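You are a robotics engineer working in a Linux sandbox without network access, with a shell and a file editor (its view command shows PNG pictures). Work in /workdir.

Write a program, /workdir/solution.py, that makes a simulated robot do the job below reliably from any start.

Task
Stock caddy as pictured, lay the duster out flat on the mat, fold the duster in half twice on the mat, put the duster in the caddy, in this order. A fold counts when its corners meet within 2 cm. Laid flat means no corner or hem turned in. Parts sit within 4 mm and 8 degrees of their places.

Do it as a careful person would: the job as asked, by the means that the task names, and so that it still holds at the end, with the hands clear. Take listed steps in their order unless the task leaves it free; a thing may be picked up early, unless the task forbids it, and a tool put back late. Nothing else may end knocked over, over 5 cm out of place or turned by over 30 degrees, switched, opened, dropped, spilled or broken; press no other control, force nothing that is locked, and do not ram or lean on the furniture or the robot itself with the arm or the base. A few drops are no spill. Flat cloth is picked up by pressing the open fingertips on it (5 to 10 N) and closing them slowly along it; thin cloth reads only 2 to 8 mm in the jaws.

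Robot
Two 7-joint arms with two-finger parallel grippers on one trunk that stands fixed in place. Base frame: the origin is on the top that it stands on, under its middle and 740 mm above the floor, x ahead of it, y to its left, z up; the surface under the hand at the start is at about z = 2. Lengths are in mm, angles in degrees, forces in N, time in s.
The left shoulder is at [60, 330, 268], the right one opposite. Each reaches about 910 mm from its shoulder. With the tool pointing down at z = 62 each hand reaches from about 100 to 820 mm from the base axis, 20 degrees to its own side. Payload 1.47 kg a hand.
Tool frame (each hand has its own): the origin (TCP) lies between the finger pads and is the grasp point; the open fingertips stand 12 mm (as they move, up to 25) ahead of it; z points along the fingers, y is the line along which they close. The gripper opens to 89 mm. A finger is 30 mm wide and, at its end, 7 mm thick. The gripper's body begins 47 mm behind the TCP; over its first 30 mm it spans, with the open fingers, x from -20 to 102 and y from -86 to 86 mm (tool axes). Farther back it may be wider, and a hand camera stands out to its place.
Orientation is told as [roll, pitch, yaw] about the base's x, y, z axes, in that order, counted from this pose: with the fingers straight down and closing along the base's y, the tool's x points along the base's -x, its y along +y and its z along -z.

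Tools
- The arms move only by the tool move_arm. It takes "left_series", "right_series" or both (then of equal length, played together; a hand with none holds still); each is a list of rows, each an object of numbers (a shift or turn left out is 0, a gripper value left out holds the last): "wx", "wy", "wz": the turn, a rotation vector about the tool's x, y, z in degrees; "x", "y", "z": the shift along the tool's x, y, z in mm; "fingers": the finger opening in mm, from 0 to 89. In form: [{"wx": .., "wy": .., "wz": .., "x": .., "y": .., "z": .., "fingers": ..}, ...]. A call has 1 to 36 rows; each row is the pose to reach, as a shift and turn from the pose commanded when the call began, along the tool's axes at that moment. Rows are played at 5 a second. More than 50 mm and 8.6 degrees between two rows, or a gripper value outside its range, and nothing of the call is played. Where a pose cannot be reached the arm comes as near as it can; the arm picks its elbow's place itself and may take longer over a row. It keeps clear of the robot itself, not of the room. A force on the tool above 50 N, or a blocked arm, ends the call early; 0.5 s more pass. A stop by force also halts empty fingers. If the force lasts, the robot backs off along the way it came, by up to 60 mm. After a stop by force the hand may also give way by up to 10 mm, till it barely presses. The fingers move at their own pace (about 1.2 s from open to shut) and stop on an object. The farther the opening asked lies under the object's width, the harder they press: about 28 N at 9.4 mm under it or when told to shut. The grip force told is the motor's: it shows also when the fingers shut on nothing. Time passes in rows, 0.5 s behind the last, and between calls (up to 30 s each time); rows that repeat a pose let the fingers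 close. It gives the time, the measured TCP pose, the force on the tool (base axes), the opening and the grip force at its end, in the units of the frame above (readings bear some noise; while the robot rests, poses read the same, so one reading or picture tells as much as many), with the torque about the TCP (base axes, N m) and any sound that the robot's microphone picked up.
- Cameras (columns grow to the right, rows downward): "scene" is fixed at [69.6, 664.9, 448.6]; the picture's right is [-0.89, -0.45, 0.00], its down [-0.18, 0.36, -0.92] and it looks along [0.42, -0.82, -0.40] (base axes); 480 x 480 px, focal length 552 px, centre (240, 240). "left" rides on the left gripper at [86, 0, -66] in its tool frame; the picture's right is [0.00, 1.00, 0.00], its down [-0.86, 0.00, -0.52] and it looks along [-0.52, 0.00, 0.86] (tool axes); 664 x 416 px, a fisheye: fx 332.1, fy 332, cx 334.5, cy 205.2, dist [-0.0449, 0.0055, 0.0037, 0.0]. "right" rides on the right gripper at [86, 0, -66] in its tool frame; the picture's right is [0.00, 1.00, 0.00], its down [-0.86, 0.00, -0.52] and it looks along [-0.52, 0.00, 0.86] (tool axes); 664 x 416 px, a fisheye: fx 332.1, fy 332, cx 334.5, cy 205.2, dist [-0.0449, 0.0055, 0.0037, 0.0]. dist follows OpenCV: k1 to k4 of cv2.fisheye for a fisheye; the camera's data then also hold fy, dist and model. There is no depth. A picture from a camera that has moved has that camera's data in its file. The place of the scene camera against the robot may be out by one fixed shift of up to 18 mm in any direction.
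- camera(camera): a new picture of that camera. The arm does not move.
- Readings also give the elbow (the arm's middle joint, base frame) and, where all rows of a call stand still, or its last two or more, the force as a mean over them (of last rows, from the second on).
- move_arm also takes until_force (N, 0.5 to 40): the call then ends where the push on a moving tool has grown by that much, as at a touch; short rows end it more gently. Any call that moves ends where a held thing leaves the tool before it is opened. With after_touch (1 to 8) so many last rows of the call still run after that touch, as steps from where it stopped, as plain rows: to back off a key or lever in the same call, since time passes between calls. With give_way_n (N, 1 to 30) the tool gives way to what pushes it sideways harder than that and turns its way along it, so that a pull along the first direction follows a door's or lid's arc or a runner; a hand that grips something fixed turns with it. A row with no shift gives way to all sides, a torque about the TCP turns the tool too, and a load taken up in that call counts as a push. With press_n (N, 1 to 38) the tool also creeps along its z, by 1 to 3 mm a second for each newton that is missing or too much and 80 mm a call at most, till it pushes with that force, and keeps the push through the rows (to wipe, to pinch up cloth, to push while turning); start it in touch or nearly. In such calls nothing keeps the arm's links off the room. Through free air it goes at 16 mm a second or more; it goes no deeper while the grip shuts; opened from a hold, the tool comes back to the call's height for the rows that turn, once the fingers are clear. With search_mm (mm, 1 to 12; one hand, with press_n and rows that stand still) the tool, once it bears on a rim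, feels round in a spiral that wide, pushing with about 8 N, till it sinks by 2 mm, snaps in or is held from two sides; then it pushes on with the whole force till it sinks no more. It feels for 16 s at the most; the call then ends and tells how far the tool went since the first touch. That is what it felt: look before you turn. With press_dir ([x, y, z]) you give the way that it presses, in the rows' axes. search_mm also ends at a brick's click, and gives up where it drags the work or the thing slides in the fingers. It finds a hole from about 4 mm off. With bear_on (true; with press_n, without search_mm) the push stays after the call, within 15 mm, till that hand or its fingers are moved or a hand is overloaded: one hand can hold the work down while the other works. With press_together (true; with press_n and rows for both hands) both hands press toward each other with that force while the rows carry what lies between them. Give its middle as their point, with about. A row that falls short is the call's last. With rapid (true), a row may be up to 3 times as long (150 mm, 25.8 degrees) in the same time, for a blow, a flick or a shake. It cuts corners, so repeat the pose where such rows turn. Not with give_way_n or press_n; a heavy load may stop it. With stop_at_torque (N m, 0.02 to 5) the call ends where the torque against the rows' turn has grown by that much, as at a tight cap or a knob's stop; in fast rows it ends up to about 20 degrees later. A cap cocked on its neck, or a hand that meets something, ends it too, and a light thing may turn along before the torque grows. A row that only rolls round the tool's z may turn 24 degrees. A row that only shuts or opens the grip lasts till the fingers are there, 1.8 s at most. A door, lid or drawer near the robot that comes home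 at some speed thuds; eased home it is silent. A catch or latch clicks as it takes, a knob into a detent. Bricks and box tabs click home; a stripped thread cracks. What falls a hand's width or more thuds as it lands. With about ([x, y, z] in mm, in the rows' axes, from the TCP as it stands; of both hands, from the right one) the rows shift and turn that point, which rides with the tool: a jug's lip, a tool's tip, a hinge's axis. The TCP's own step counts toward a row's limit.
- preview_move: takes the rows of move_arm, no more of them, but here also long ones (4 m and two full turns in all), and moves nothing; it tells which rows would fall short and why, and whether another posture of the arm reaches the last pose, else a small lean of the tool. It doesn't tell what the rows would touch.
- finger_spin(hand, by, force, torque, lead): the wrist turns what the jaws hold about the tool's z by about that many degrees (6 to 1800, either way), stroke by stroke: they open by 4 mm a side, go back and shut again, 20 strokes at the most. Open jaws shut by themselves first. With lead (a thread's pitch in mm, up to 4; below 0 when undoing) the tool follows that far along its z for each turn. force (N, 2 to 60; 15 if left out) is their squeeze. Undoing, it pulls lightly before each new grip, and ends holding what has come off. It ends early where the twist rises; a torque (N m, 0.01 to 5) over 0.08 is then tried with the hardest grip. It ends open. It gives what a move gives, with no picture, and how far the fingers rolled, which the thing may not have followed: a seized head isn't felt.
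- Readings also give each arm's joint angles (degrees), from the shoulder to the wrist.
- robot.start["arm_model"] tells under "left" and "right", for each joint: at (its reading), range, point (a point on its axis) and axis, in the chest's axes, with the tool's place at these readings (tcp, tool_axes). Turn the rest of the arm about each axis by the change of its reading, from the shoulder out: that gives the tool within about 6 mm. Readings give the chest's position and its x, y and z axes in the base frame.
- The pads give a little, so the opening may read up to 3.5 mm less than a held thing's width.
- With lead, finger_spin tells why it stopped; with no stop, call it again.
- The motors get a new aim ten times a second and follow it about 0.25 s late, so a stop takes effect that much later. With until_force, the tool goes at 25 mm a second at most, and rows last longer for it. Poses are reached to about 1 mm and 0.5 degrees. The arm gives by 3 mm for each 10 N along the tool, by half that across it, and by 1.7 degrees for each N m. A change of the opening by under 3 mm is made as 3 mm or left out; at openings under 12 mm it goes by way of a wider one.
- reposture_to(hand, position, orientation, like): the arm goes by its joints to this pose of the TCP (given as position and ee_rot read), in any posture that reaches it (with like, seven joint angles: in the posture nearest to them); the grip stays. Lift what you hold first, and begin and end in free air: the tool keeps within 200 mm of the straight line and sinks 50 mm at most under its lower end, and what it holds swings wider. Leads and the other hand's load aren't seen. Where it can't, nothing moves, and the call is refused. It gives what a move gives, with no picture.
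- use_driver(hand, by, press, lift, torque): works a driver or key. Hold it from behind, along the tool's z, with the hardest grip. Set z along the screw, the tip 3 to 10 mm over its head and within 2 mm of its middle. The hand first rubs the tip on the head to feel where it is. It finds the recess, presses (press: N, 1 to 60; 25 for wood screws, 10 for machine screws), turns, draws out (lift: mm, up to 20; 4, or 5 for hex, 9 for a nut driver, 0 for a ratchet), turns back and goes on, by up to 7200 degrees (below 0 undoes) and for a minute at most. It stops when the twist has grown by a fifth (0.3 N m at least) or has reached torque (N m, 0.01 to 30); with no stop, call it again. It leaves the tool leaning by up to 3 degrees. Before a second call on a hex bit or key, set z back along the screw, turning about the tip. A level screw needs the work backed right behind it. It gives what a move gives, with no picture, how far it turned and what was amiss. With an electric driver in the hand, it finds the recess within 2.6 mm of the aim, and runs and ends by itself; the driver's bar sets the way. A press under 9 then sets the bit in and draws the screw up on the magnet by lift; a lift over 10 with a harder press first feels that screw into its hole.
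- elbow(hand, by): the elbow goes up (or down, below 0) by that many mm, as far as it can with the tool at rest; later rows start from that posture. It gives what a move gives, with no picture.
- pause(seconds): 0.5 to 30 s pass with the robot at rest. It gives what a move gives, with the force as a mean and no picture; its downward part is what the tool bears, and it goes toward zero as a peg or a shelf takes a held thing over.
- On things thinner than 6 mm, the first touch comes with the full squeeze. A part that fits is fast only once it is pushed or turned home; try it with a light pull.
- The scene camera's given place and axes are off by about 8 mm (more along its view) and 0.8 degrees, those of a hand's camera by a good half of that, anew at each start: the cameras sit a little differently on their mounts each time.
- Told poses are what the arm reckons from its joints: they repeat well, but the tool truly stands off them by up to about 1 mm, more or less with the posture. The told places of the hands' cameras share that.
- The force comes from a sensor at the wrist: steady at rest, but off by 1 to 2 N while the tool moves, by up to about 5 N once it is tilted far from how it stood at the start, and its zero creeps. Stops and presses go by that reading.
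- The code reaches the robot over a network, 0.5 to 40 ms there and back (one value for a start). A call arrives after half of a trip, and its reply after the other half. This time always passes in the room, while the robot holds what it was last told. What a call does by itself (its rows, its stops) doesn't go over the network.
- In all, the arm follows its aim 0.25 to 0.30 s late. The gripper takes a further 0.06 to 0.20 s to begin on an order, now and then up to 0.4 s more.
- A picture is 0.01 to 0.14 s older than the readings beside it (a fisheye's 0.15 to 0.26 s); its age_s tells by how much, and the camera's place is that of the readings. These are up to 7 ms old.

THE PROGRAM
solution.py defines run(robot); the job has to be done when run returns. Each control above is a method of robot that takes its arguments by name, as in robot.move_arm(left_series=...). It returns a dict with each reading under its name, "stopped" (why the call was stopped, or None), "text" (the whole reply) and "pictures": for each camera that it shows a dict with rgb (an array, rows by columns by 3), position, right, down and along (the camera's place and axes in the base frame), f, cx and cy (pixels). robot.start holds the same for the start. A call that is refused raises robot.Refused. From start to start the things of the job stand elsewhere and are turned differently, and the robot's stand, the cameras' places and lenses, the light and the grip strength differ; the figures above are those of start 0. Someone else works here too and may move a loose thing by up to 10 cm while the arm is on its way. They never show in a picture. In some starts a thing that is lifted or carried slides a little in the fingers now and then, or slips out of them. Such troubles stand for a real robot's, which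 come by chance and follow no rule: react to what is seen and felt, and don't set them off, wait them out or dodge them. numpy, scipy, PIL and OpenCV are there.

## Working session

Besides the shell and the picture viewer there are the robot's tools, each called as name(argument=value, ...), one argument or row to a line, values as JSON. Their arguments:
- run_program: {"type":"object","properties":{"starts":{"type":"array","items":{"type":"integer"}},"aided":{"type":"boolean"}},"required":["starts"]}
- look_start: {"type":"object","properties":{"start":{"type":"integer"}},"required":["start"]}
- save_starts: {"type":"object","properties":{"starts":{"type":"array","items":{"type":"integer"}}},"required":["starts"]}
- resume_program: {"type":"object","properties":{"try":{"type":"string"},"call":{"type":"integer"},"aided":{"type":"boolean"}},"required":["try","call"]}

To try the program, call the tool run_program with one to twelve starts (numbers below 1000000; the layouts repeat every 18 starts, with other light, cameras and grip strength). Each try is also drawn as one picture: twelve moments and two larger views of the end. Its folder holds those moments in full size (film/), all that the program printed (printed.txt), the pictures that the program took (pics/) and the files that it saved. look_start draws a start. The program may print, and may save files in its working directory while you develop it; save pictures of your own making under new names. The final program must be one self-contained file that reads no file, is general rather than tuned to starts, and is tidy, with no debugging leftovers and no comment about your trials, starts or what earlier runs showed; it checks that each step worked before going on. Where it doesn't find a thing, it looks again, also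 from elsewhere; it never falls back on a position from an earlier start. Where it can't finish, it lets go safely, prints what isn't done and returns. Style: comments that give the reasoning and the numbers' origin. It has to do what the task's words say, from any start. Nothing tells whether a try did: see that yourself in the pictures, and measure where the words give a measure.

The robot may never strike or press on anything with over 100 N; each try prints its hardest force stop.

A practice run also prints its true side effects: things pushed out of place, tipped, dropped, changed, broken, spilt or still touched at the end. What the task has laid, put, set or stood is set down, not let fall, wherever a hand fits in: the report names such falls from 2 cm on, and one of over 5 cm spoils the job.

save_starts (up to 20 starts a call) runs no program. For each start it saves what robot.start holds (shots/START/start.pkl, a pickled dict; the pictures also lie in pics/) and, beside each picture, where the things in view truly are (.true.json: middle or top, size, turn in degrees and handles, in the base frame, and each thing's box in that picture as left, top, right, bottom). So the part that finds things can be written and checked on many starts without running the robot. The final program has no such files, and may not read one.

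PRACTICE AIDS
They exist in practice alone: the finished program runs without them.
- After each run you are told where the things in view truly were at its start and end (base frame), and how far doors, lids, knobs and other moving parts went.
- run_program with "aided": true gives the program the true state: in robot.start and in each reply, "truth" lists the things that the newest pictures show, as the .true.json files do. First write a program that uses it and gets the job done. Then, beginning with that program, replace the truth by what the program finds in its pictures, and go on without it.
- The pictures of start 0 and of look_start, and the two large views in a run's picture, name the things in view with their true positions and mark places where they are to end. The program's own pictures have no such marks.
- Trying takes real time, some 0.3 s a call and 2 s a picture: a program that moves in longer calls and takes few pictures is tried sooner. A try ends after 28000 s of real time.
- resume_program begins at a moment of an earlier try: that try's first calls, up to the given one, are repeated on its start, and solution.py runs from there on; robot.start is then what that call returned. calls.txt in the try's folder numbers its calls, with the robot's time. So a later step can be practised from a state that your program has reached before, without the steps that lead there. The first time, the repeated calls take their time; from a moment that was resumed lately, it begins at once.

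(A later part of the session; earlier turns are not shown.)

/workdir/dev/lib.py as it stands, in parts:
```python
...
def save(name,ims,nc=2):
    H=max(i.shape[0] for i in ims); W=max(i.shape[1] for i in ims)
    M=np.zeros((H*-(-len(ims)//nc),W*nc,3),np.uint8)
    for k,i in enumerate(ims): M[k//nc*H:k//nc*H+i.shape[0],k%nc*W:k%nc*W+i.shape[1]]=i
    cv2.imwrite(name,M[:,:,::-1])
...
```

run_program(
  starts=[111,112,113,114,115,116,117,118,119,120,121,122],
)

```text
start 111: the program ran to its end; ended at 759 s after 357 calls; force stops 0; side effects: none; picture: runs/091_start111/film.png
truly, at the start (base frame, mm): screen spray middle [316.0, 107.0, 58.0], turned 93.0 degrees; swab tube middle [219.0, 12.0, 45.0], turned 12.0 degrees; air blower middle [447.0, 208.0, 54.0], turned 157.0 degrees; keyboard brush middle [273.0, 51.0, 48.0], turned 146.0 degrees; putty pot middle [423.0, 44.0, 30.0], turned -61.0 degrees; duster middle [155.0, 106.0, 19.0], its own corners [[242.0, 178.0, 14.0], [228.0, 104.0, 1.0], [74.0, 55.0, 1.0], [88.0, 169.0, 1.0]], 25% lying open; mat top [297.0, -200.0, 2.0], turned -90.0 degrees; caddy top [238.0, -525.0, 4.0], turned -90.0 degrees; leaflet middle [591.0, -241.0, 133.0], turned -88.0 degrees; caddy middle [267.0, -525.0, 15.0], turned -90.0 degrees
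truly, at the end (base frame, mm): screen spray middle [363.0, -435.0, 62.0], turned 82.0 degrees; swab tube middle [364.0, -480.0, 49.0], turned -68.0 degrees; air blower middle [364.0, -529.0, 58.0], turned 128.0 degrees; keyboard brush middle [364.0, -577.0, 52.0], turned 117.0 degrees; putty pot middle [364.0, -618.0, 34.0], turned -91.0 degrees; duster middle [228.0, -541.0, 10.0], its own corners [[294.0, -473.0, 5.0], [291.0, -477.0, 12.0], [299.0, -481.0, 10.0], [292.0, -478.0, 8.0]], 26% lying open; mat top [297.0, -200.0, 2.0], turned -90.0 degrees; caddy top [238.0, -525.0, 4.0], turned -90.0 degrees; caddy middle [267.0, -525.0, 15.0], turned -90.0 degrees; leaflet middle [591.0, -241.0, 133.0], turned -88.0 degrees

start 112: the program ran to its end; ended at 1960 s after 893 calls; force stops 0; side effects: duster is still touched; picture: runs/091_start112/film.png
truly, at the start (base frame, mm): screen spray middle [639.0, 163.0, 58.0], turned 112.0 degrees; swab tube middle [412.0, 263.0, 45.0], turned 108.0 degrees; air blower middle [398.0, 18.0, 54.0], turned -117.0 degrees; keyboard brush middle [681.0, 22.0, 48.0], turned 88.0 degrees; putty pot middle [487.0, 105.0, 30.0], turned 70.0 degrees; duster middle [248.0, 19.0, 16.0], its own corners [[351.0, 48.0, 1.0], [299.0, -10.0, 20.0], [159.0, -67.0, 1.0], [164.0, 65.0, 16.0]], 26% lying open; mat top [347.0, -250.0, 2.0], turned -90.0 degrees; caddy top [288.0, -575.0, 4.0], turned -90.0 degrees; red t-shirt middle [348.0, 487.0, 30.0], its own corners (two of the hem, then the upper outer ends) [[313.0, 498.0, 2.0], [323.0, 556.0, 2.0], [304.0, 519.0, 23.0], [383.0, 487.0, 2.0]], the middle of its top edge [381.0, 551.0, 2.0], 21% lying open; leaflet middle [646.0, -270.0, 133.0],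 turned -90.0 degrees; folded blue t-shirt middle [372.0, 890.0, 31.0], turned -89.0 degrees
truly, at the end (base frame, mm): screen spray middle [414.0, -486.0, 62.0], turned 79.0 degrees; swab tube middle [414.0, -530.0, 49.0], turned 78.0 degrees; air blower middle [413.0, -579.0, 58.0], turned -146.0 degrees; keyboard brush middle [414.0, -627.0, 52.0], turned 58.0 degrees; putty pot middle [414.0, -668.0, 34.0], turned 13.0 degrees; duster middle [436.0, 78.0, 7.0], its own corners [[563.0, 130.0, 27.0], [385.0, 40.0, 1.0], [303.0, 145.0, 25.0], [378.0, 66.0, 5.0]], 29% lying open; mat top [347.0, -250.0, 2.0], turned -90.0 degrees; caddy top [288.0, -575.0, 4.0], turned -90.0 degrees; red t-shirt middle [348.0, 487.0, 30.0], its own corners (two of the hem, then the upper outer ends) [[313.0, 498.0, 2.0], [323.0, 556.0, 2.0], [304.0, 519.0, 23.0], [383.0, 487.0, 2.0]], the middle of its top edge [381.0, 551.0, 2.0], 21% lying open; leaflet middle [645.0, -276.0, 133.0], turned -90.0 degrees
Trying again: the duster slipped out
Trying again: the duster slipped out
Not done: folding the duster and putting it in the caddy
Cut off at the practice time limit

start 113: the program ran to its end; ended at 2377 s after 1042 calls; force stops 0; side effects: none; picture: runs/091_start113/film.png
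truly, at the start (base frame, mm): screen spray middle [312.0, -22.0, 58.0], turned 38.0 degrees; swab tube middle [454.0, -39.0, 45.0], turned -116.0 degrees; air blower middle [446.0, 91.0, 54.0], turned -1.0 degrees; keyboard brush middle [609.0, 34.0, 48.0], turned -100.0 degrees; putty pot middle [508.0, 129.0, 30.0], turned 136.0 degrees; duster middle [162.0, 76.0, 20.0], its own corners [[237.0, 144.0, 1.0], [235.0, 60.0, 25.0], [74.0, 38.0, 2.0], [86.0, 127.0, 4.0]], 24% lying open; mat top [347.0, -250.0, 2.0], turned -90.0 degrees; caddy top [288.0, -575.0, 4.0], turned -90.0 degrees; leaflet middle [638.0, -245.0, 133.0], turned -91.0 degrees; caddy middle [317.0, -575.0, 15.0], turned -90.0 degrees
truly, at the end (base frame, mm): screen spray middle [414.0, -485.0, 62.0], turned 8.0 degrees; swab tube middle [414.0, -529.0, 49.0], turned 177.0 degrees; air blower middle [414.0, -579.0, 58.0], turned -31.0 degrees; keyboard brush middle [415.0, -627.0, 52.0], turned 81.0 degrees; putty pot middle [414.0, -668.0, 34.0], turned -59.0 degrees; duster middle [353.0, -46.0, 4.0], its own corners [[232.0, 91.0, 9.0], [210.0, -161.0, 4.0], [482.0, -188.0, 2.0], [492.0, 31.0, 1.0]], 86% lying open; mat top [347.0, -250.0, 2.0], turned -90.0 degrees; caddy top [288.0, -575.0, 4.0], turned -90.0 degrees; caddy middle [317.0, -575.0, 15.0], turned -90.0 degrees; leaflet middle [638.0, -245.0, 133.0], turned -91.0 degrees
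Trying again: the right hand did not arrive: stopped in row 15 (right hand): the held thing left the tool; the commanded pose is now the measured one
Trying again: the right hand did not arrive: stopped in row 15 (right hand): the held thing left the tool; the commanded pose is now the measured one
Trying again: there is no room to lay the duster down
Not done: folding the duster and putting it in the caddy
Cut off at the practice time limit

start 114: the program ran to its end; ended at 1300 s after 603 calls; force stops 0; side effects: none; picture: runs/091_start114/film.png
truly, at the start (base frame, mm): screen spray middle [401.0, -3.0, 58.0], turned 98.0 degrees; swab tube middle [452.0, 10.0, 45.0], turned 14.0 degrees; air blower middle [569.0, -4.0, 54.0], turned 6.0 degrees; keyboard brush middle [457.0, 133.0, 48.0], turned -34.0 degrees; putty pot middle [410.0, 142.0, 30.0], turned -1.0 degrees; duster middle [216.0, 86.0, 15.0], its own corners [[316.0, 124.0, 1.0], [269.0, 53.0, 9.0], [122.0, 28.0, 1.0], [140.0, 141.0, 4.0]], 25% lying open; mat top [347.0, -250.0, 2.0], turned -90.0 degrees; caddy top [288.0, -575.0, 4.0], turned -90.0 degrees; leaflet middle [637.0, -309.0, 133.0], turned -90.0 degrees; caddy middle [317.0, -575.0, 15.0], turned -90.0 degrees
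truly, at the end (base frame, mm): screen spray middle [415.0, -485.0, 62.0], turned 27.0 degrees; swab tube middle [415.0, -529.0, 49.0], turned -12.0 degrees; air blower middle [415.0, -577.0, 58.0], turned -64.0 degrees; keyboard brush middle [415.0, -625.0, 52.0], turned -96.0 degrees; putty pot middle [414.0, -667.0, 34.0], turned -57.0 degrees; duster middle [281.0, -578.0, 10.0], its own corners [[343.0, -507.0, 5.0], [331.0, -498.0, 5.0], [342.0, -517.0, 11.0], [341.0, -512.0, 10.0]], 26% lying open; mat top [347.0, -250.0, 2.0], turned -90.0 degrees; caddy top [288.0, -575.0, 4.0], turned -90.0 degrees; caddy middle [317.0, -575.0, 15.0], turned -90.0 degrees; leaflet middle [637.0, -309.0, 133.0], turned -90.0 degrees

start 115: the program ran to its end; ended at 735 s after 348 calls; force stops 0; side effects: none; picture: runs/091_start115/film.png
truly, at the start (base frame, mm): screen spray middle [451.0, 214.0, 58.0], turned 72.0 degrees; swab tube middle [540.0, 110.0, 45.0], turned -105.0 degrees; air blower middle [470.0, 146.0, 54.0], turned -159.0 degrees; keyboard brush middle [340.0, 80.0, 48.0], turned -101.0 degrees; putty pot middle [552.0, 161.0, 30.0], turned 98.0 degrees; duster middle [253.0, 138.0, 20.0], its own corners [[342.0, 182.0, 5.0], [339.0, 108.0, 11.0], [184.0, 137.0, 2.0], [229.0, 216.0, 1.0]], 23% lying open; mat top [347.0, -150.0, 2.0], turned -90.0 degrees; caddy top [288.0, -475.0, 4.0], turned -90.0 degrees; leaflet middle [640.0, -164.0, 133.0], turned -89.0 degrees; caddy middle [317.0, -475.0, 15.0], turned -90.0 degrees
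truly, at the end (base frame, mm): screen spray middle [415.0, -384.0, 62.0], turned 43.0 degrees; swab tube middle [415.0, -428.0, 49.0], turned -115.0 degrees; air blower middle [415.0, -478.0, 58.0], turned 171.0 degrees; keyboard brush middle [414.0, -525.0, 52.0], turned -131.0 degrees; putty pot middle [414.0, -567.0, 34.0], turned 68.0 degrees; duster middle [280.0, -486.0, 10.0], its own corners [[347.0, -418.0, 8.0], [338.0, -414.0, 7.0], [338.0, -412.0, 5.0], [328.0, -417.0, 14.0]], 26% lying open; mat top [347.0, -150.0, 2.0], turned -90.0 degrees; caddy top [288.0, -475.0, 4.0], turned -90.0 degrees; caddy middle [317.0, -475.0, 15.0], turned -90.0 degrees; red t-shirt middle [348.0, 587.0, 30.0], its own corners (two of the hem, then the upper outer ends) [[313.0, 598.0, 2.0], [323.0, 656.0, 2.0], [304.0, 619.0, 23.0], [383.0, 587.0, 2.0]], the middle of its top edge [381.0, 651.0, 2.0], 21% lying open; black plug middle [339.0, -779.0, 6.0], turned -90.0 degrees

start 116: the program ran to its end; ended at 1043 s after 484 calls; force stops 1, the hardest at 50 N; side effects: none; picture: runs/091_start116/film.png
truly, at the start (base frame, mm): screen spray middle [401.0, -34.0, 58.0], turned -29.0 degrees; swab tube middle [242.0, -8.0, 45.0], turned 78.0 degrees; air blower middle [375.0, 93.0, 54.0], turned 99.0 degrees; keyboard brush middle [462.0, 99.0, 48.0], turned 77.0 degrees; putty pot middle [582.0, 49.0, 30.0], turned -84.0 degrees; duster middle [148.0, 68.0, 19.0], its own corners [[236.0, 132.0, 19.0], [211.0, 48.0, 18.0], [78.0, 25.0, 1.0], [62.0, 120.0, 6.0]], 23% lying open; mat top [297.0, -250.0, 2.0], turned -90.0 degrees; caddy top [238.0, -575.0, 4.0], turned -90.0 degrees; leaflet middle [594.0, -267.0, 133.0], turned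 -91.0 degrees; caddy middle [267.0, -575.0, 15.0], turned -90.0 degrees
truly, at the end (base frame, mm): screen spray middle [364.0, -486.0, 62.0], turned -59.0 degrees; swab tube middle [364.0, -531.0, 49.0], turned 46.0 degrees; air blower middle [364.0, -578.0, 58.0], turned 59.0 degrees; keyboard brush middle [364.0, -627.0, 52.0], turned 45.0 degrees; putty pot middle [364.0, -667.0, 34.0], turned 126.0 degrees; duster middle [228.0, -595.0, 11.0], its own corners [[292.0, -528.0, 15.0], [282.0, -523.0, 6.0], [292.0, -531.0, 5.0], [292.0, -533.0, 11.0]], 24% lying open; mat top [297.0, -250.0, 2.0], turned -90.0 degrees; caddy top [238.0, -575.0, 4.0], turned -90.0 degrees; red t-shirt middle [298.0, 487.0, 30.0], its own corners (two of the hem, then the upper outer ends) [[263.0, 498.0, 2.0], [273.0, 556.0, 2.0], [254.0, 519.0, 23.0], [333.0, 487.0, 2.0]], the middle of its top edge [332.0, 550.0, 2.0], 21% lying open; caddy middle [267.0, -575.0, 15.0], turned -90.0 degrees; leaflet middle [594.0, -267.0, 133.0], turned -91.0 degrees
Trying again: the middle line did not come up as one pleat

start 117: the program ran to its end; ended at 2677 s after 1740 calls; force stops 0; side effects: none; picture: runs/091_start117/film.png
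truly, at the start (base frame, mm): screen spray middle [289.0, 102.0, 58.0], turned -68.0 degrees; swab tube middle [301.0, 206.0, 45.0], turned 130.0 degrees; air blower middle [364.0, 276.0, 54.0], turned -91.0 degrees; keyboard brush middle [255.0, 13.0, 48.0], turned -136.0 degrees; putty pot middle [492.0, 124.0, 30.0], turned -142.0 degrees; duster middle [98.0, 125.0, 17.0], its own corners [[162.0, 186.0, 1.0], [172.0, 107.0, 19.0], [18.0, 69.0, 2.0], [11.0, 177.0, 1.0]], 25% lying open; mat top [247.0, -200.0, 2.0], turned -90.0 degrees; caddy top [188.0, -525.0, 4.0], turned -90.0 degrees; leaflet middle [546.0, -220.0, 133.0], turned -90.0 degrees
truly, at the end (base frame, mm): screen spray middle [313.0, -435.0, 62.0], turned -99.0 degrees; swab tube middle [314.0, -478.0, 49.0], turned 40.0 degrees; air blower middle [314.0, -529.0, 58.0], turned -122.0 degrees; keyboard brush middle [314.0, -575.0, 52.0], turned -169.0 degrees; putty pot middle [313.0, -617.0, 34.0], turned -172.0 degrees; duster middle [180.0, -536.0, 10.0], its own corners [[246.0, -477.0, 8.0], [238.0, -476.0, 9.0], [230.0, -453.0, 5.0], [234.0, -459.0, 7.0]], 27% lying open; mat top [247.0, -200.0, 2.0], turned -90.0 degrees; caddy top [188.0, -525.0, 4.0], turned -90.0 degrees; caddy middle [217.0, -525.0, 15.0], turned -90.0 degrees; red t-shirt middle [248.0, 537.0, 30.0], its own corners (two of the hem, then the upper outer ends) [[213.0, 548.0, 2.0], [223.0, 606.0, 2.0], [204.0, 569.0, 23.0], [283.0, 537.0, 2.0]], the middle of its top edge [282.0, 600.0, 2.0], 21% lying open; black plug middle [238.0, -829.0, 6.0], turned -90.0 degrees; black video lead middle [163.0, -875.0, 3.0]; black plug middle [238.0, -921.0, 6.0], turned -90.0 degrees
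: no hand can get at the duster
Trying again: no hand can get at the duster
Trying again: no hand can get at the duster
Trying again: no hand can get at the duster
Trying again: no hand can get at the duster
Trying again: no hand can get at the duster
Trying again: no hand can get at the duster
Trying again: no hand can get at the duster
Trying again: no hand can get at the duster
Trying again: no hand can get at the duster
Trying again: no hand can get at the duster
Trying again: no hand can get at the duster
Trying again: no hand can get at the duster
Trying again: no hand can get at the duster
Trying again: no hand can get at the duster
Trying again: no hand can get at the duster
Trying again: no hand can get at the duster
Trying again: no hand can get at the duster
Trying again: no hand can get at the duster
Trying again: no hand can get at the duster
Trying again: no hand can get at the duster
Trying again: no hand can get at the duster
Trying again: no hand can get at the duster
Trying again: no hand can get at the duster
Trying again: no hand can get at the duster
Trying again: no hand can get at the duster
Trying again: no hand can get at the duster
Trying again: no hand can get at the duster
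Trying again: no hand can get at the duster
Trying again: no hand can get at the duster
Trying again: no hand can get at the duster
Trying again: no hand can get at the duster
Trying again: no hand can get at the duster
Trying again: no hand can get at the duster
Trying again: no hand can get at the duster
Trying again: no hand can get at the duster
Trying again: no hand can get at the duster
Trying again: no hand can get at the duster
Trying again: no hand can get at the duster
Trying again: no hand can get at the duster
Trying again: no hand can get at the duster
Trying again: no hand can get at the duster
Trying again: no hand can get at the duster
Trying again: no hand can get at the duster
Trying again: no hand can get at the duster
Trying again: no hand can get at the duster
Trying again: no hand can get at the duster
Trying again: no hand can get at the duster
Trying again: no hand can get at the duster
Trying again: no hand can get at the duster
Trying again: no hand can get at the duster
Trying again: no hand can get at the duster
Trying again: no hand can get at the duster
Trying again: no hand can get at the duster
Trying again: no hand can get at the duster
Not done: folding the duster and putting it in the caddy
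Cut off at the practice time limit

start 118: the program ran to its end; ended at 1544 s after 684 calls; force stops 0; side effects: none; picture: runs/091_start118/film.png
truly, at the start (base frame, mm): screen spray middle [440.0, 222.0, 58.0], turned 171.0 degrees; swab tube middle [491.0, 236.0, 45.0], turned 89.0 degrees; air blower middle [453.0, 57.0, 54.0], turned 25.0 degrees; keyboard brush middle [504.0, 168.0, 48.0], turned -175.0 degrees; putty pot middle [555.0, 177.0, 30.0], turned -74.0 degrees; duster middle [242.0, 170.0, 16.0], its own corners [[346.0, 208.0, 1.0], [307.0, 142.0, 22.0], [138.0, 115.0, 1.0], [195.0, 248.0, 1.0]], 26% lying open; mat top [347.0, -150.0, 2.0], turned -90.0 degrees; caddy top [288.0, -475.0, 4.0], turned -90.0 degrees; leaflet middle [646.0, -170.0, 133.0], turned -90.0 degrees; caddy middle [317.0, -475.0, 15.0], turned -90.0 degrees
truly, at the end (base frame, mm): screen spray middle [415.0, -385.0, 62.0], turned 101.0 degrees; swab tube middle [414.0, -429.0, 49.0], turned 59.0 degrees; air blower middle [415.0, -477.0, 58.0], turned -6.0 degrees; keyboard brush middle [415.0, -525.0, 52.0], turned 115.0 degrees; putty pot middle [414.0, -567.0, 34.0], turned -104.0 degrees; duster middle [278.0, -488.0, 9.0], its own corners [[342.0, -421.0, 11.0], [328.0, -421.0, 19.0], [339.0, -415.0, 5.0], [339.0, -418.0, 7.0]], 25% lying open; mat top [347.0, -150.0, 2.0], turned -90.0 degrees; caddy top [288.0, -475.0, 4.0], turned -90.0 degrees; caddy middle [317.0, -475.0, 15.0], turned -90.0 degrees; black plug middle [339.0, -779.0, 6.0], turned -90.0 degrees
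Trying again: there is no room to lay the duster down
Trying again: left and right hand did not arrive: stopped in row 20 (left hand): the held thing left the tool; the commanded pose is now the measured one

start 119: the program ran to its end; ended at 719 s after 337 calls; force stops 0; side effects: none; picture: runs/091_start119/film.png
truly, at the start (base frame, mm): screen spray middle [361.0, 155.0, 58.0], turned 170.0 degrees; swab tube middle [501.0, 217.0, 45.0], turned -132.0 degrees; air blower middle [475.0, 103.0, 54.0], turned -172.0 degrees; keyboard brush middle [462.0, 329.0, 48.0], turned 70.0 degrees; putty pot middle [610.0, 135.0, 30.0], turned -43.0 degrees; duster middle [212.0, 166.0, 19.0], its own corners [[318.0, 201.0, 17.0], [274.0, 137.0, 19.0], [102.0, 106.0, 1.0], [194.0, 234.0, 1.0]], 24% lying open; mat top [347.0, -150.0, 2.0], turned -90.0 degrees; caddy top [288.0, -475.0, 4.0], turned -90.0 degrees; leaflet middle [637.0, -175.0, 133.0], turned -89.0 degrees; red t-shirt middle [348.0, 587.0, 30.0], its own corners (two of the hem, then the upper outer ends) [[313.0, 598.0, 2.0], [323.0, 656.0, 2.0], [304.0, 619.0, 23.0], [383.0, 587.0, 2.0]], the middle of its top edge [382.0, 650.0, 2.0], 21% lying open
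truly, at the end (base frame, mm): screen spray middle [414.0, -386.0, 62.0], turned 140.0 degrees; swab tube middle [414.0, -429.0, 49.0], turned -162.0 degrees; air blower middle [414.0, -478.0, 58.0], turned 157.0 degrees; keyboard brush middle [415.0, -527.0, 52.0], turned 40.0 degrees; putty pot middle [414.0, -568.0, 34.0], turned -72.0 degrees; duster middle [283.0, -494.0, 10.0], its own corners [[361.0, -443.0, 11.0], [358.0, -445.0, 7.0], [360.0, -441.0, 5.0], [353.0, -441.0, 5.0]], 25% lying open; mat top [347.0, -150.0, 2.0], turned -90.0 degrees; caddy top [288.0, -475.0, 4.0], turned -90.0 degrees; caddy middle [317.0, -475.0, 15.0], turned -90.0 degrees; red t-shirt middle [348.0, 587.0, 30.0], its own corners (two of the hem, then the upper outer ends) [[313.0, 598.0, 2.0], [323.0, 656.0, 2.0], [304.0, 619.0, 23.0], [383.0, 587.0, 2.0]], the middle of its top edge [382.0, 650.0, 2.0], 21% lying open; black plug middle [338.0, -779.0, 6.0], turned -90.0 degrees

start 120: the program ran to its end; ended at 895 s after 415 calls; force stops 0; side effects: none; picture: runs/091_start120/film.png
truly, at the start (base frame, mm): screen spray middle [446.0, 98.0, 58.0], turned -31.0 degrees; swab tube middle [473.0, 200.0, 45.0], turned -138.0 degrees; air blower middle [414.0, -28.0, 54.0], turned 70.0 degrees; keyboard brush middle [556.0, 242.0, 48.0], turned -138.0 degrees; putty pot middle [601.0, 94.0, 30.0], turned -13.0 degrees; duster middle [218.0, 18.0, 17.0], its own corners [[323.0, 52.0, 10.0], [284.0, -11.0, 20.0], [124.0, -20.0, 1.0], [199.0, 70.0, 8.0]], 23% lying open; mat top [347.0, -250.0, 2.0], turned -90.0 degrees; caddy top [288.0, -575.0, 4.0], turned -90.0 degrees; leaflet middle [646.0, -287.0, 133.0], turned -90.0 degrees
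truly, at the end (base frame, mm): screen spray middle [414.0, -486.0, 62.0], turned -63.0 degrees; swab tube middle [415.0, -529.0, 49.0], turned -168.0 degrees; air blower middle [414.0, -579.0, 58.0], turned 40.0 degrees; keyboard brush middle [414.0, -627.0, 52.0], turned -168.0 degrees; putty pot middle [414.0, -668.0, 34.0], turned -44.0 degrees; duster middle [288.0, -590.0, 9.0], its own corners [[363.0, -535.0, 6.0], [355.0, -527.0, 5.0], [357.0, -530.0, 12.0], [342.0, -546.0, 9.0]], 25% lying open; mat top [347.0, -250.0, 2.0], turned -90.0 degrees; caddy top [288.0, -575.0, 4.0], turned -90.0 degrees; caddy middle [317.0, -575.0, 15.0], turned -90.0 degrees; leaflet middle [646.0, -287.0, 133.0], turned -90.0 degrees

start 121: the program ran to its end; ended at 1981 s after 878 calls; force stops 0; side effects: none; picture: runs/091_start121/film.png
truly, at the start (base frame, mm): screen spray middle [345.0, -16.0, 58.0], turned 110.0 degrees; swab tube middle [438.0, 96.0, 45.0], turned -79.0 degrees; air blower middle [413.0, -50.0, 54.0], turned -97.0 degrees; keyboard brush middle [628.0, 64.0, 48.0], turned -94.0 degrees; putty pot middle [513.0, -37.0, 30.0], turned -97.0 degrees; duster middle [220.0, 88.0, 18.0], its own corners [[310.0, 153.0, 20.0], [288.0, 84.0, 19.0], [145.0, 25.0, 1.0], [180.0, 157.0, 1.0]], 23% lying open; mat top [347.0, -250.0, 2.0], turned -90.0 degrees; caddy top [288.0, -575.0, 4.0], turned -90.0 degrees; leaflet middle [646.0, -270.0, 133.0], turned -90.0 degrees; caddy middle [317.0, -575.0, 15.0], turned -90.0 degrees
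truly, at the end (base frame, mm): screen spray middle [414.0, -486.0, 62.0], turned 80.0 degrees; swab tube middle [413.0, -530.0, 49.0], turned -108.0 degrees; air blower middle [414.0, -579.0, 58.0], turned -127.0 degrees; keyboard brush middle [414.0, -627.0, 52.0], turned -124.0 degrees; putty pot middle [414.0, -668.0, 34.0], turned 153.0 degrees; duster middle [284.0, -586.0, 11.0], its own corners [[355.0, -528.0, 5.0], [349.0, -528.0, 5.0], [352.0, -519.0, 13.0], [344.0, -521.0, 6.0]], 25% lying open; mat top [347.0, -250.0, 2.0], turned -90.0 degrees; caddy top [288.0, -575.0, 4.0], turned -90.0 degrees; caddy middle [317.0, -575.0, 15.0], turned -90.0 degrees; leaflet middle [646.0, -270.0, 133.0], turned -90.0 degrees

start 122: the program ran to its end; ended at 1267 s after 582 calls; force stops 0; side effects: none; picture: runs/091_start122/film.png
truly, at the start (base frame, mm): screen spray middle [335.0, 95.0, 58.0], turned 109.0 degrees; swab tube middle [411.0, 176.0, 45.0], turned -103.0 degrees; air blower middle [541.0, 204.0, 54.0], turned -69.0 degrees; keyboard brush middle [560.0, 301.0, 48.0], turned 58.0 degrees; putty pot middle [438.0, 118.0, 30.0], turned 111.0 degrees; duster middle [201.0, 198.0, 15.0], its own corners [[306.0, 178.0, 1.0], [238.0, 148.0, 25.0], [93.0, 191.0, 2.0], [187.0, 294.0, 1.0]], 27% lying open; mat top [347.0, -150.0, 2.0], turned -90.0 degrees; caddy top [288.0, -475.0, 4.0], turned -90.0 degrees; leaflet middle [645.0, -152.0, 133.0], turned -89.0 degrees; caddy middle [317.0, -475.0, 15.0], turned -90.0 degrees
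truly, at the end (base frame, mm): screen spray middle [413.0, -386.0, 62.0], turned 79.0 degrees; swab tube middle [415.0, -429.0, 49.0], turned -133.0 degrees; air blower middle [414.0, -479.0, 58.0], turned -129.0 degrees; keyboard brush middle [414.0, -527.0, 52.0], turned 24.0 degrees; putty pot middle [414.0, -568.0, 34.0], turned 82.0 degrees; duster middle [279.0, -488.0, 10.0], its own corners [[344.0, -425.0, 5.0], [331.0, -415.0, 17.0], [347.0, -423.0, 12.0], [343.0, -423.0, 6.0]], 26% lying open; mat top [347.0, -150.0, 2.0], turned -90.0 degrees; caddy top [288.0, -475.0, 4.0], turned -90.0 degrees; red t-shirt middle [348.0, 587.0, 30.0], its own corners (two of the hem, then the upper outer ends) [[313.0, 598.0, 2.0], [323.0, 656.0, 2.0], [304.0, 619.0, 23.0], [383.0, 587.0, 2.0]], the middle of its top edge [382.0, 650.0, 2.0], 21% lying open; caddy middle [317.0, -475.0, 15.0], turned -90.0 degrees; black plug middle [338.0, -779.0, 6.0], turned -90.0 degrees
```

```bash
cd /workdir && cp dev/final.py solution.py && python3 - <<'E'
import numpy as np
C={111:[[294,-473,5],[291,-477,12],[299,-481,10],[292,-478,8]],114:[[343,-507,5],[331,-498,5],[342,-517,11],[341,-512,10]],115:[[347,-418,8],[338,-414,7],[338,-412,5],[328,-417,14]],116:[[292,-528,15],[282,-523,6],[292,-531,5],[292,-533,11]],117:[[246,-477,8],[238,-476,9],[230,-453,5],[234,-459,7]],118:[[342,-421,11],[328,-421,19],[339,-415,5],[339,-418,7]],119:[[361,-443,11],[358,-445,7],[360,-441,5],[353,-441,5]],120:[[363,-535,6],[355,-527,5],[357,-530,12],[342,-546,9]],121:[[355,-528,5],[349,-528,5],[352,-519,13],[344,-521,6]],122:[[344,-425,5],[331,-415,17],[347,-423,12],[343,-423,6]]}
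for k,c in C.items():
    c=np.array(c,float); d=np.linalg.norm(c[:,None]-c,axis=2); print(k,'max %.1f'%d.max(),'adjacent',[round(d[i,(i+1)%4]) for i in range(4)],'from mean %.0f'%np.linalg.norm(c-c.mean(0),axis=1).max())
E
for r in 111 112 113 114 115 116 117 118 119 120 121 122; do echo == $r; grep -a "is_pack 2\|is_pack 1 False\|! " runs/091_start$r/log.txt | cut -c7-125 | uniq -f3 | head -12; done; grep -a -m1 -B12 "no hand can get" runs/091_start117/log.txt | cut -c1-170; grep -a -B5 -A3 "! fold_once" runs/091_start116/log.txt | cut -c1-150; grep -a -i "50\b\|force" runs/091_start116/calls.txt | head -3
```

```text
111 max 10.7 adjacent [9, 9, 8, 6] from mean 6
114 max 22.8 adjacent [15, 23, 5, 7] from mean 14
115 max 19.9 adjacent [10, 3, 14, 20] from mean 11
116 max 15.0 adjacent [14, 13, 6, 6] from mean 10
117 max 29.0 adjacent [8, 25, 7, 22] from mean 15
118 max 18.8 adjacent [16, 19, 4, 6] from mean 13
119 max 10.2 adjacent [5, 5, 7, 10] from mean 6
120 max 23.9 adjacent [11, 8, 22, 24] from mean 17
121 max 13.1 adjacent [6, 12, 11, 13] from mean 8
122 max 20.3 adjacent [20, 19, 7, 2] from mean 14
== 111
t  707] is_pack 2 True spare [3. 4.] fill 0.958 blunt [ 5.3  9.  10.5  6.1]
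t  757] is_pack 2 True spare [5. 6.] fill 0.946 blunt [ 9.8  7.6  5.1 15.1]
== 112
t  633] ! lay the duster slipped out
t 1391] is_pack 2 False spare [ 6. 15.] fill 0.906 blunt [ 4.  21.6 19.8  4.7]
t 1855] ! lay the duster slipped out
== 113
t  574] ! lay there is no room to lay the duster down
== 114
t 1250] is_pack 2 True spare [1. 3.] fill 0.976 blunt [4.1 3.6 9.8 4. ]
t 1298] is_pack 2 True spare [ 4. 13.] fill 0.946 blunt [ 8.3 12.3  9.3 13.8]
== 115
t  683] is_pack 2 True spare [1. 4.] fill 0.960 blunt [3.1 9.2 9.8 4.5]
t  732] is_pack 2 True spare [4. 5.] fill 0.964 blunt [5.7 7.6 7.7 9.5]
== 116
t  819] ! fold_once the middle line did not come up as one pleat
t  992] is_pack 2 True spare [-2.  4.] fill 0.974 blunt [4.6 5.1 2.7 3.3]
t 1040] is_pack 2 True spare [4. 8.] fill 0.931 blunt [ 3.   6.   5.1 24.3]
== 117
t 1673] is_pack 2 True spare [2. 3.] fill 0.975 blunt [ 5.1  6.1 10.5  4.9]
t 1722] is_pack 2 False spare [ 5. 18.] fill 0.920 blunt [11.2 16.3 15.8 17.4]
t 1722] ! trail no hand can get at the duster
t 1722] ! unfold no hand can get at the duster
t 1730] is_pack 2 False spare [ 5. 19.] fill 0.918 blunt [11.  17.1 15.8 17.8]
t 1730] ! trail no hand can get at the duster
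t 1730] ! unfold no hand can get at the duster
t 1739] is_pack 2 False spare [ 5. 19.] fill 0.918 blunt [11.2 17.2 15.7 17.8]
t 1739] ! trail no hand can get at the duster
t 1739] ! unfold no hand can get at the duster
t 1748] is_pack 2 False spare [ 5. 19.] fill 0.918 blunt [11.1 17.1 15.7 17.8]
t 1748] ! trail no hand can get at the duster
== 118
t  360] ! lay there is no room to lay the duster down
t 1020] ! lay left and right hand did not arrive: stopped in row 20 (left hand): the held thing left the tool; the comm
t 1493] is_pack 2 True spare [2. 3.] fill 0.961 blunt [ 5.2  7.6 10.9  5.5]
t 1541] is_pack 2 True spare [4. 5.] fill 0.932 blunt [ 6.6  6.7  7.8 17. ]
== 119
t  670] is_pack 2 True spare [2. 4.] fill 0.966 blunt [7.6 6.6 5.5 8.5]
t  716] is_pack 2 True spare [3. 5.] fill 0.947 blunt [9.6 5.2 5.  7. ]
== 120
t  846] is_pack 2 True spare [-0.  5.] fill 0.979 blunt [7.2 5.3 4.3 4.2]
t  891] is_pack 2 True spare [4. 7.] fill 0.965 blunt [2.6 7.6 4.4 7.5]
== 121
t  979] is_pack 2 False spare [ 7. 17.] fill 0.911 blunt [ 8.2 17.8 24.6  5.2]
t 1420] is_pack 2 False spare [5. 7.] fill 0.934 blunt [ 4.9 13.4 14.2  3.6]
t 1931] is_pack 2 True spare [-0.  4.] fill 0.968 blunt [5.3 6.  5.2 2.7]
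t 1978] is_pack 2 True spare [3. 8.] fill 0.946 blunt [13.   4.4  2.9  8.2]
== 122
t 1216] is_pack 2 True spare [2. 4.] fill 0.950 blunt [ 3.7  9.2 11.6  6.5]
t 1264] is_pack 2 True spare [5. 6.] fill 0.942 blunt [10.  11.4  6.9  7.5]
[4896 t 1603] shut [2.4, 2.8]
[4909 t 1604] reaches [121. 125. 127. 123.]
[4981 t 1616] fold_once True
[4994 t 1624] look 0.49 flat False skew -0.8 hems [269. 128. 269. 132.] blunt [3. 4. 8. 5.] box [ 319. -176.   -1.] size [137. 272.]
[4994 t 1624] is_pack 1 True spare [ 0. -2.] fill 0.978 blunt [3.  4.3 8.5 4.9]
[5078 t 1652] shut [88.3, 2.8]
[5154 t 1664] fold_again True
[5170 t 1673] look 0.25 flat False skew -3.2 hems [133. 127. 136. 136.] blunt [ 5.  6. 11.  5.] box [ 320. -102.   -1.] size [140. 139.]
[5170 t 1673] is_pack 2 True spare [2. 3.] fill 0.975 blunt [ 5.1  6.1 10.5  4.9]
[5370 t 1718] stow True
[5379 t 1722] look 0.27 flat False skew 3.7 hems [153. 125. 135. 122.] blunt [11. 16. 16. 17.] box [ 180. -538.    5.] size [142. 155.]
[5379 t 1722] is_pack 2 False spare [ 5. 18.] fill 0.920 blunt [11.2 16.3 15.8 17.4]
[5380 t 1722] ! trail no hand can get at the duster
[2206 t  770] draw True
[2223 t  778] look 0.97 flat True skew 4.4 hems [271. 260. 264. 270.] blunt [ 2.  8. 11. 11.] box [ 307. -236.    1.] size [274. 274.]
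[2274 t  802] reaches [127. 134. 131. 146.]
[2339 t  815] shut [2.4, 2.4]
[2347 t  816] reaches [100. 121. 120. 127.]
[2359 t  819] ! fold_once the middle line did not come up as one pleat
[2379 t  831] look 0.87 flat False skew 16.1 hems [268. 218. 260. 253.] blunt [ 9. 30. 14. 17.] box [ 308. -236.    0.] size [259. 276.]
[2379 t  831] stretch (3, False)
[2379 t  831] draw False
50 89.0 s move_arm
130 250.2 s pause
150 305.1 s move_arm
```

```bash
cd /workdir && for r in 112 113; do echo == $r; awk '{ if ($0 ~ / look /) {for(i=1;i<=NF;i++) if($i=="look") printf "=%s ",$(i+1)} else if ($0 !~ /shut|reaches/) {sub(/^\[[^]]*\] /,""); printf "%s; ", substr($0,1,22)} }' runs/091_start$r/log.txt | cut -c1-1800; echo; done; python3 - <<'E'
from PIL import Image
import glob
ims=[]
for r in (111,114,115,116,117,118,119,120,121,122):
    f=sorted(glob.glob(f'runs/091_start{r}/pics/*.png'),key=lambda s:int(s.split('/')[-1].split('_')[0]))[-1]
    ims.append(Image.open(f).crop((132,0,532,330)))
o=Image.new('RGB',(2000,660))
for k,i in enumerate(ims): o.paste(i,(k%5*400,k//5*330))
o.save('/tmp/a.png')
E
```

```text
== 112
survey (None, array([ ; stock False; =0.24 trail True; =0.34 lay (-1, 180); =0.36 lay (1, 0); =0.86 stretch (0, True); =0.95 draw False; ! lay the duster slipp; =0.39 lay (-1, 180); =0.44 lay (1, 0); =0.43 lay (-1, 180); =0.46 lay (1, 0); =0.86 stretch (0, True); =0.92 draw False; lay (-1, -90); =0.88 stretch (3, True); =0.97 draw True; =0.97 stretch (1, True); =0.98 stretch (0, True); =0.98 draw True; =0.97 draw True; =0.97 stretch (0, True); =0.98 stretch (2, True); =0.98 fold_once True; =0.49 is_pack 1 True spare [; fold_again True; =0.26 is_pack 2 False spare ; trail True; unfold True; =0.29 lay (-1, 180); =0.29 lay (1, 0); =0.31 lay (-1, 180); =0.28 lay (1,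 0); =0.39 lay (-1, 180); =0.36 lay (1, 0); =0.66 ! lay the duster slipp; =0.29 trail True; =0.33 TIMEUP; 

== 113
survey (None, array([ ; stock False; =0.23 trail True; =0.43 lay (-1, 180); =0.88 stretch (2, True); =0.93 draw False; ! lay there is no room; =0.38 lay (-1, 180); =0.87 stretch (2, True); =0.91 draw False; lay (1, -90); =0.84 stretch (3, True); =0.96 draw True; =0.96 draw False; stretch (2, True); =0.96 draw True; =0.96 draw False; stretch (1, True); =0.97 draw True; =0.96 stretch (3, False); stretch (0, True); =0.97 stretch (3, False); stretch (2, True); =0.96 stretch (3, False); tug True; =0.97 stretch (3, False); tug False; lay (-1, 180); =0.94 stretch (2, True); =0.96 draw False; lay (-1, -90); =0.80 stretch (3, True); =0.93 draw False; lay (-1, 180); =0.87 stretch (2, True); =0.93 draw False; lay (1, -90); =0.89 stretch (3, True); =0.94 draw True; =0.95 draw False; stretch (2, True); =0.96 draw False; stretch (3, False); stretch (0, True); =0.96 draw True; =0.96 draw False; stretch (3, False); stretch (1, True); =0.96 draw False; stretch (3, False); stretch (3, False); tug True; =0.95 draw False; stretch (3, False); stretch (3, False); lay (-1, 180); =0.90 stretch (2, True); =0.94 draw False; lay (-1, -90); =0.89 stretch (3, True); =0.94 draw True; =0.95 lay (-1, 180); =0.88 stretch (2, True); =0.93 draw False; lay (-1, -90); =0.88 stretch (3, True); =0.95 draw True; =0.95 lay (-1, 180); =0.79 stretch (2, True); =0.86 draw False; lay (-1, -90); =0.79 stretch (3, True); TIMEUP; 
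```

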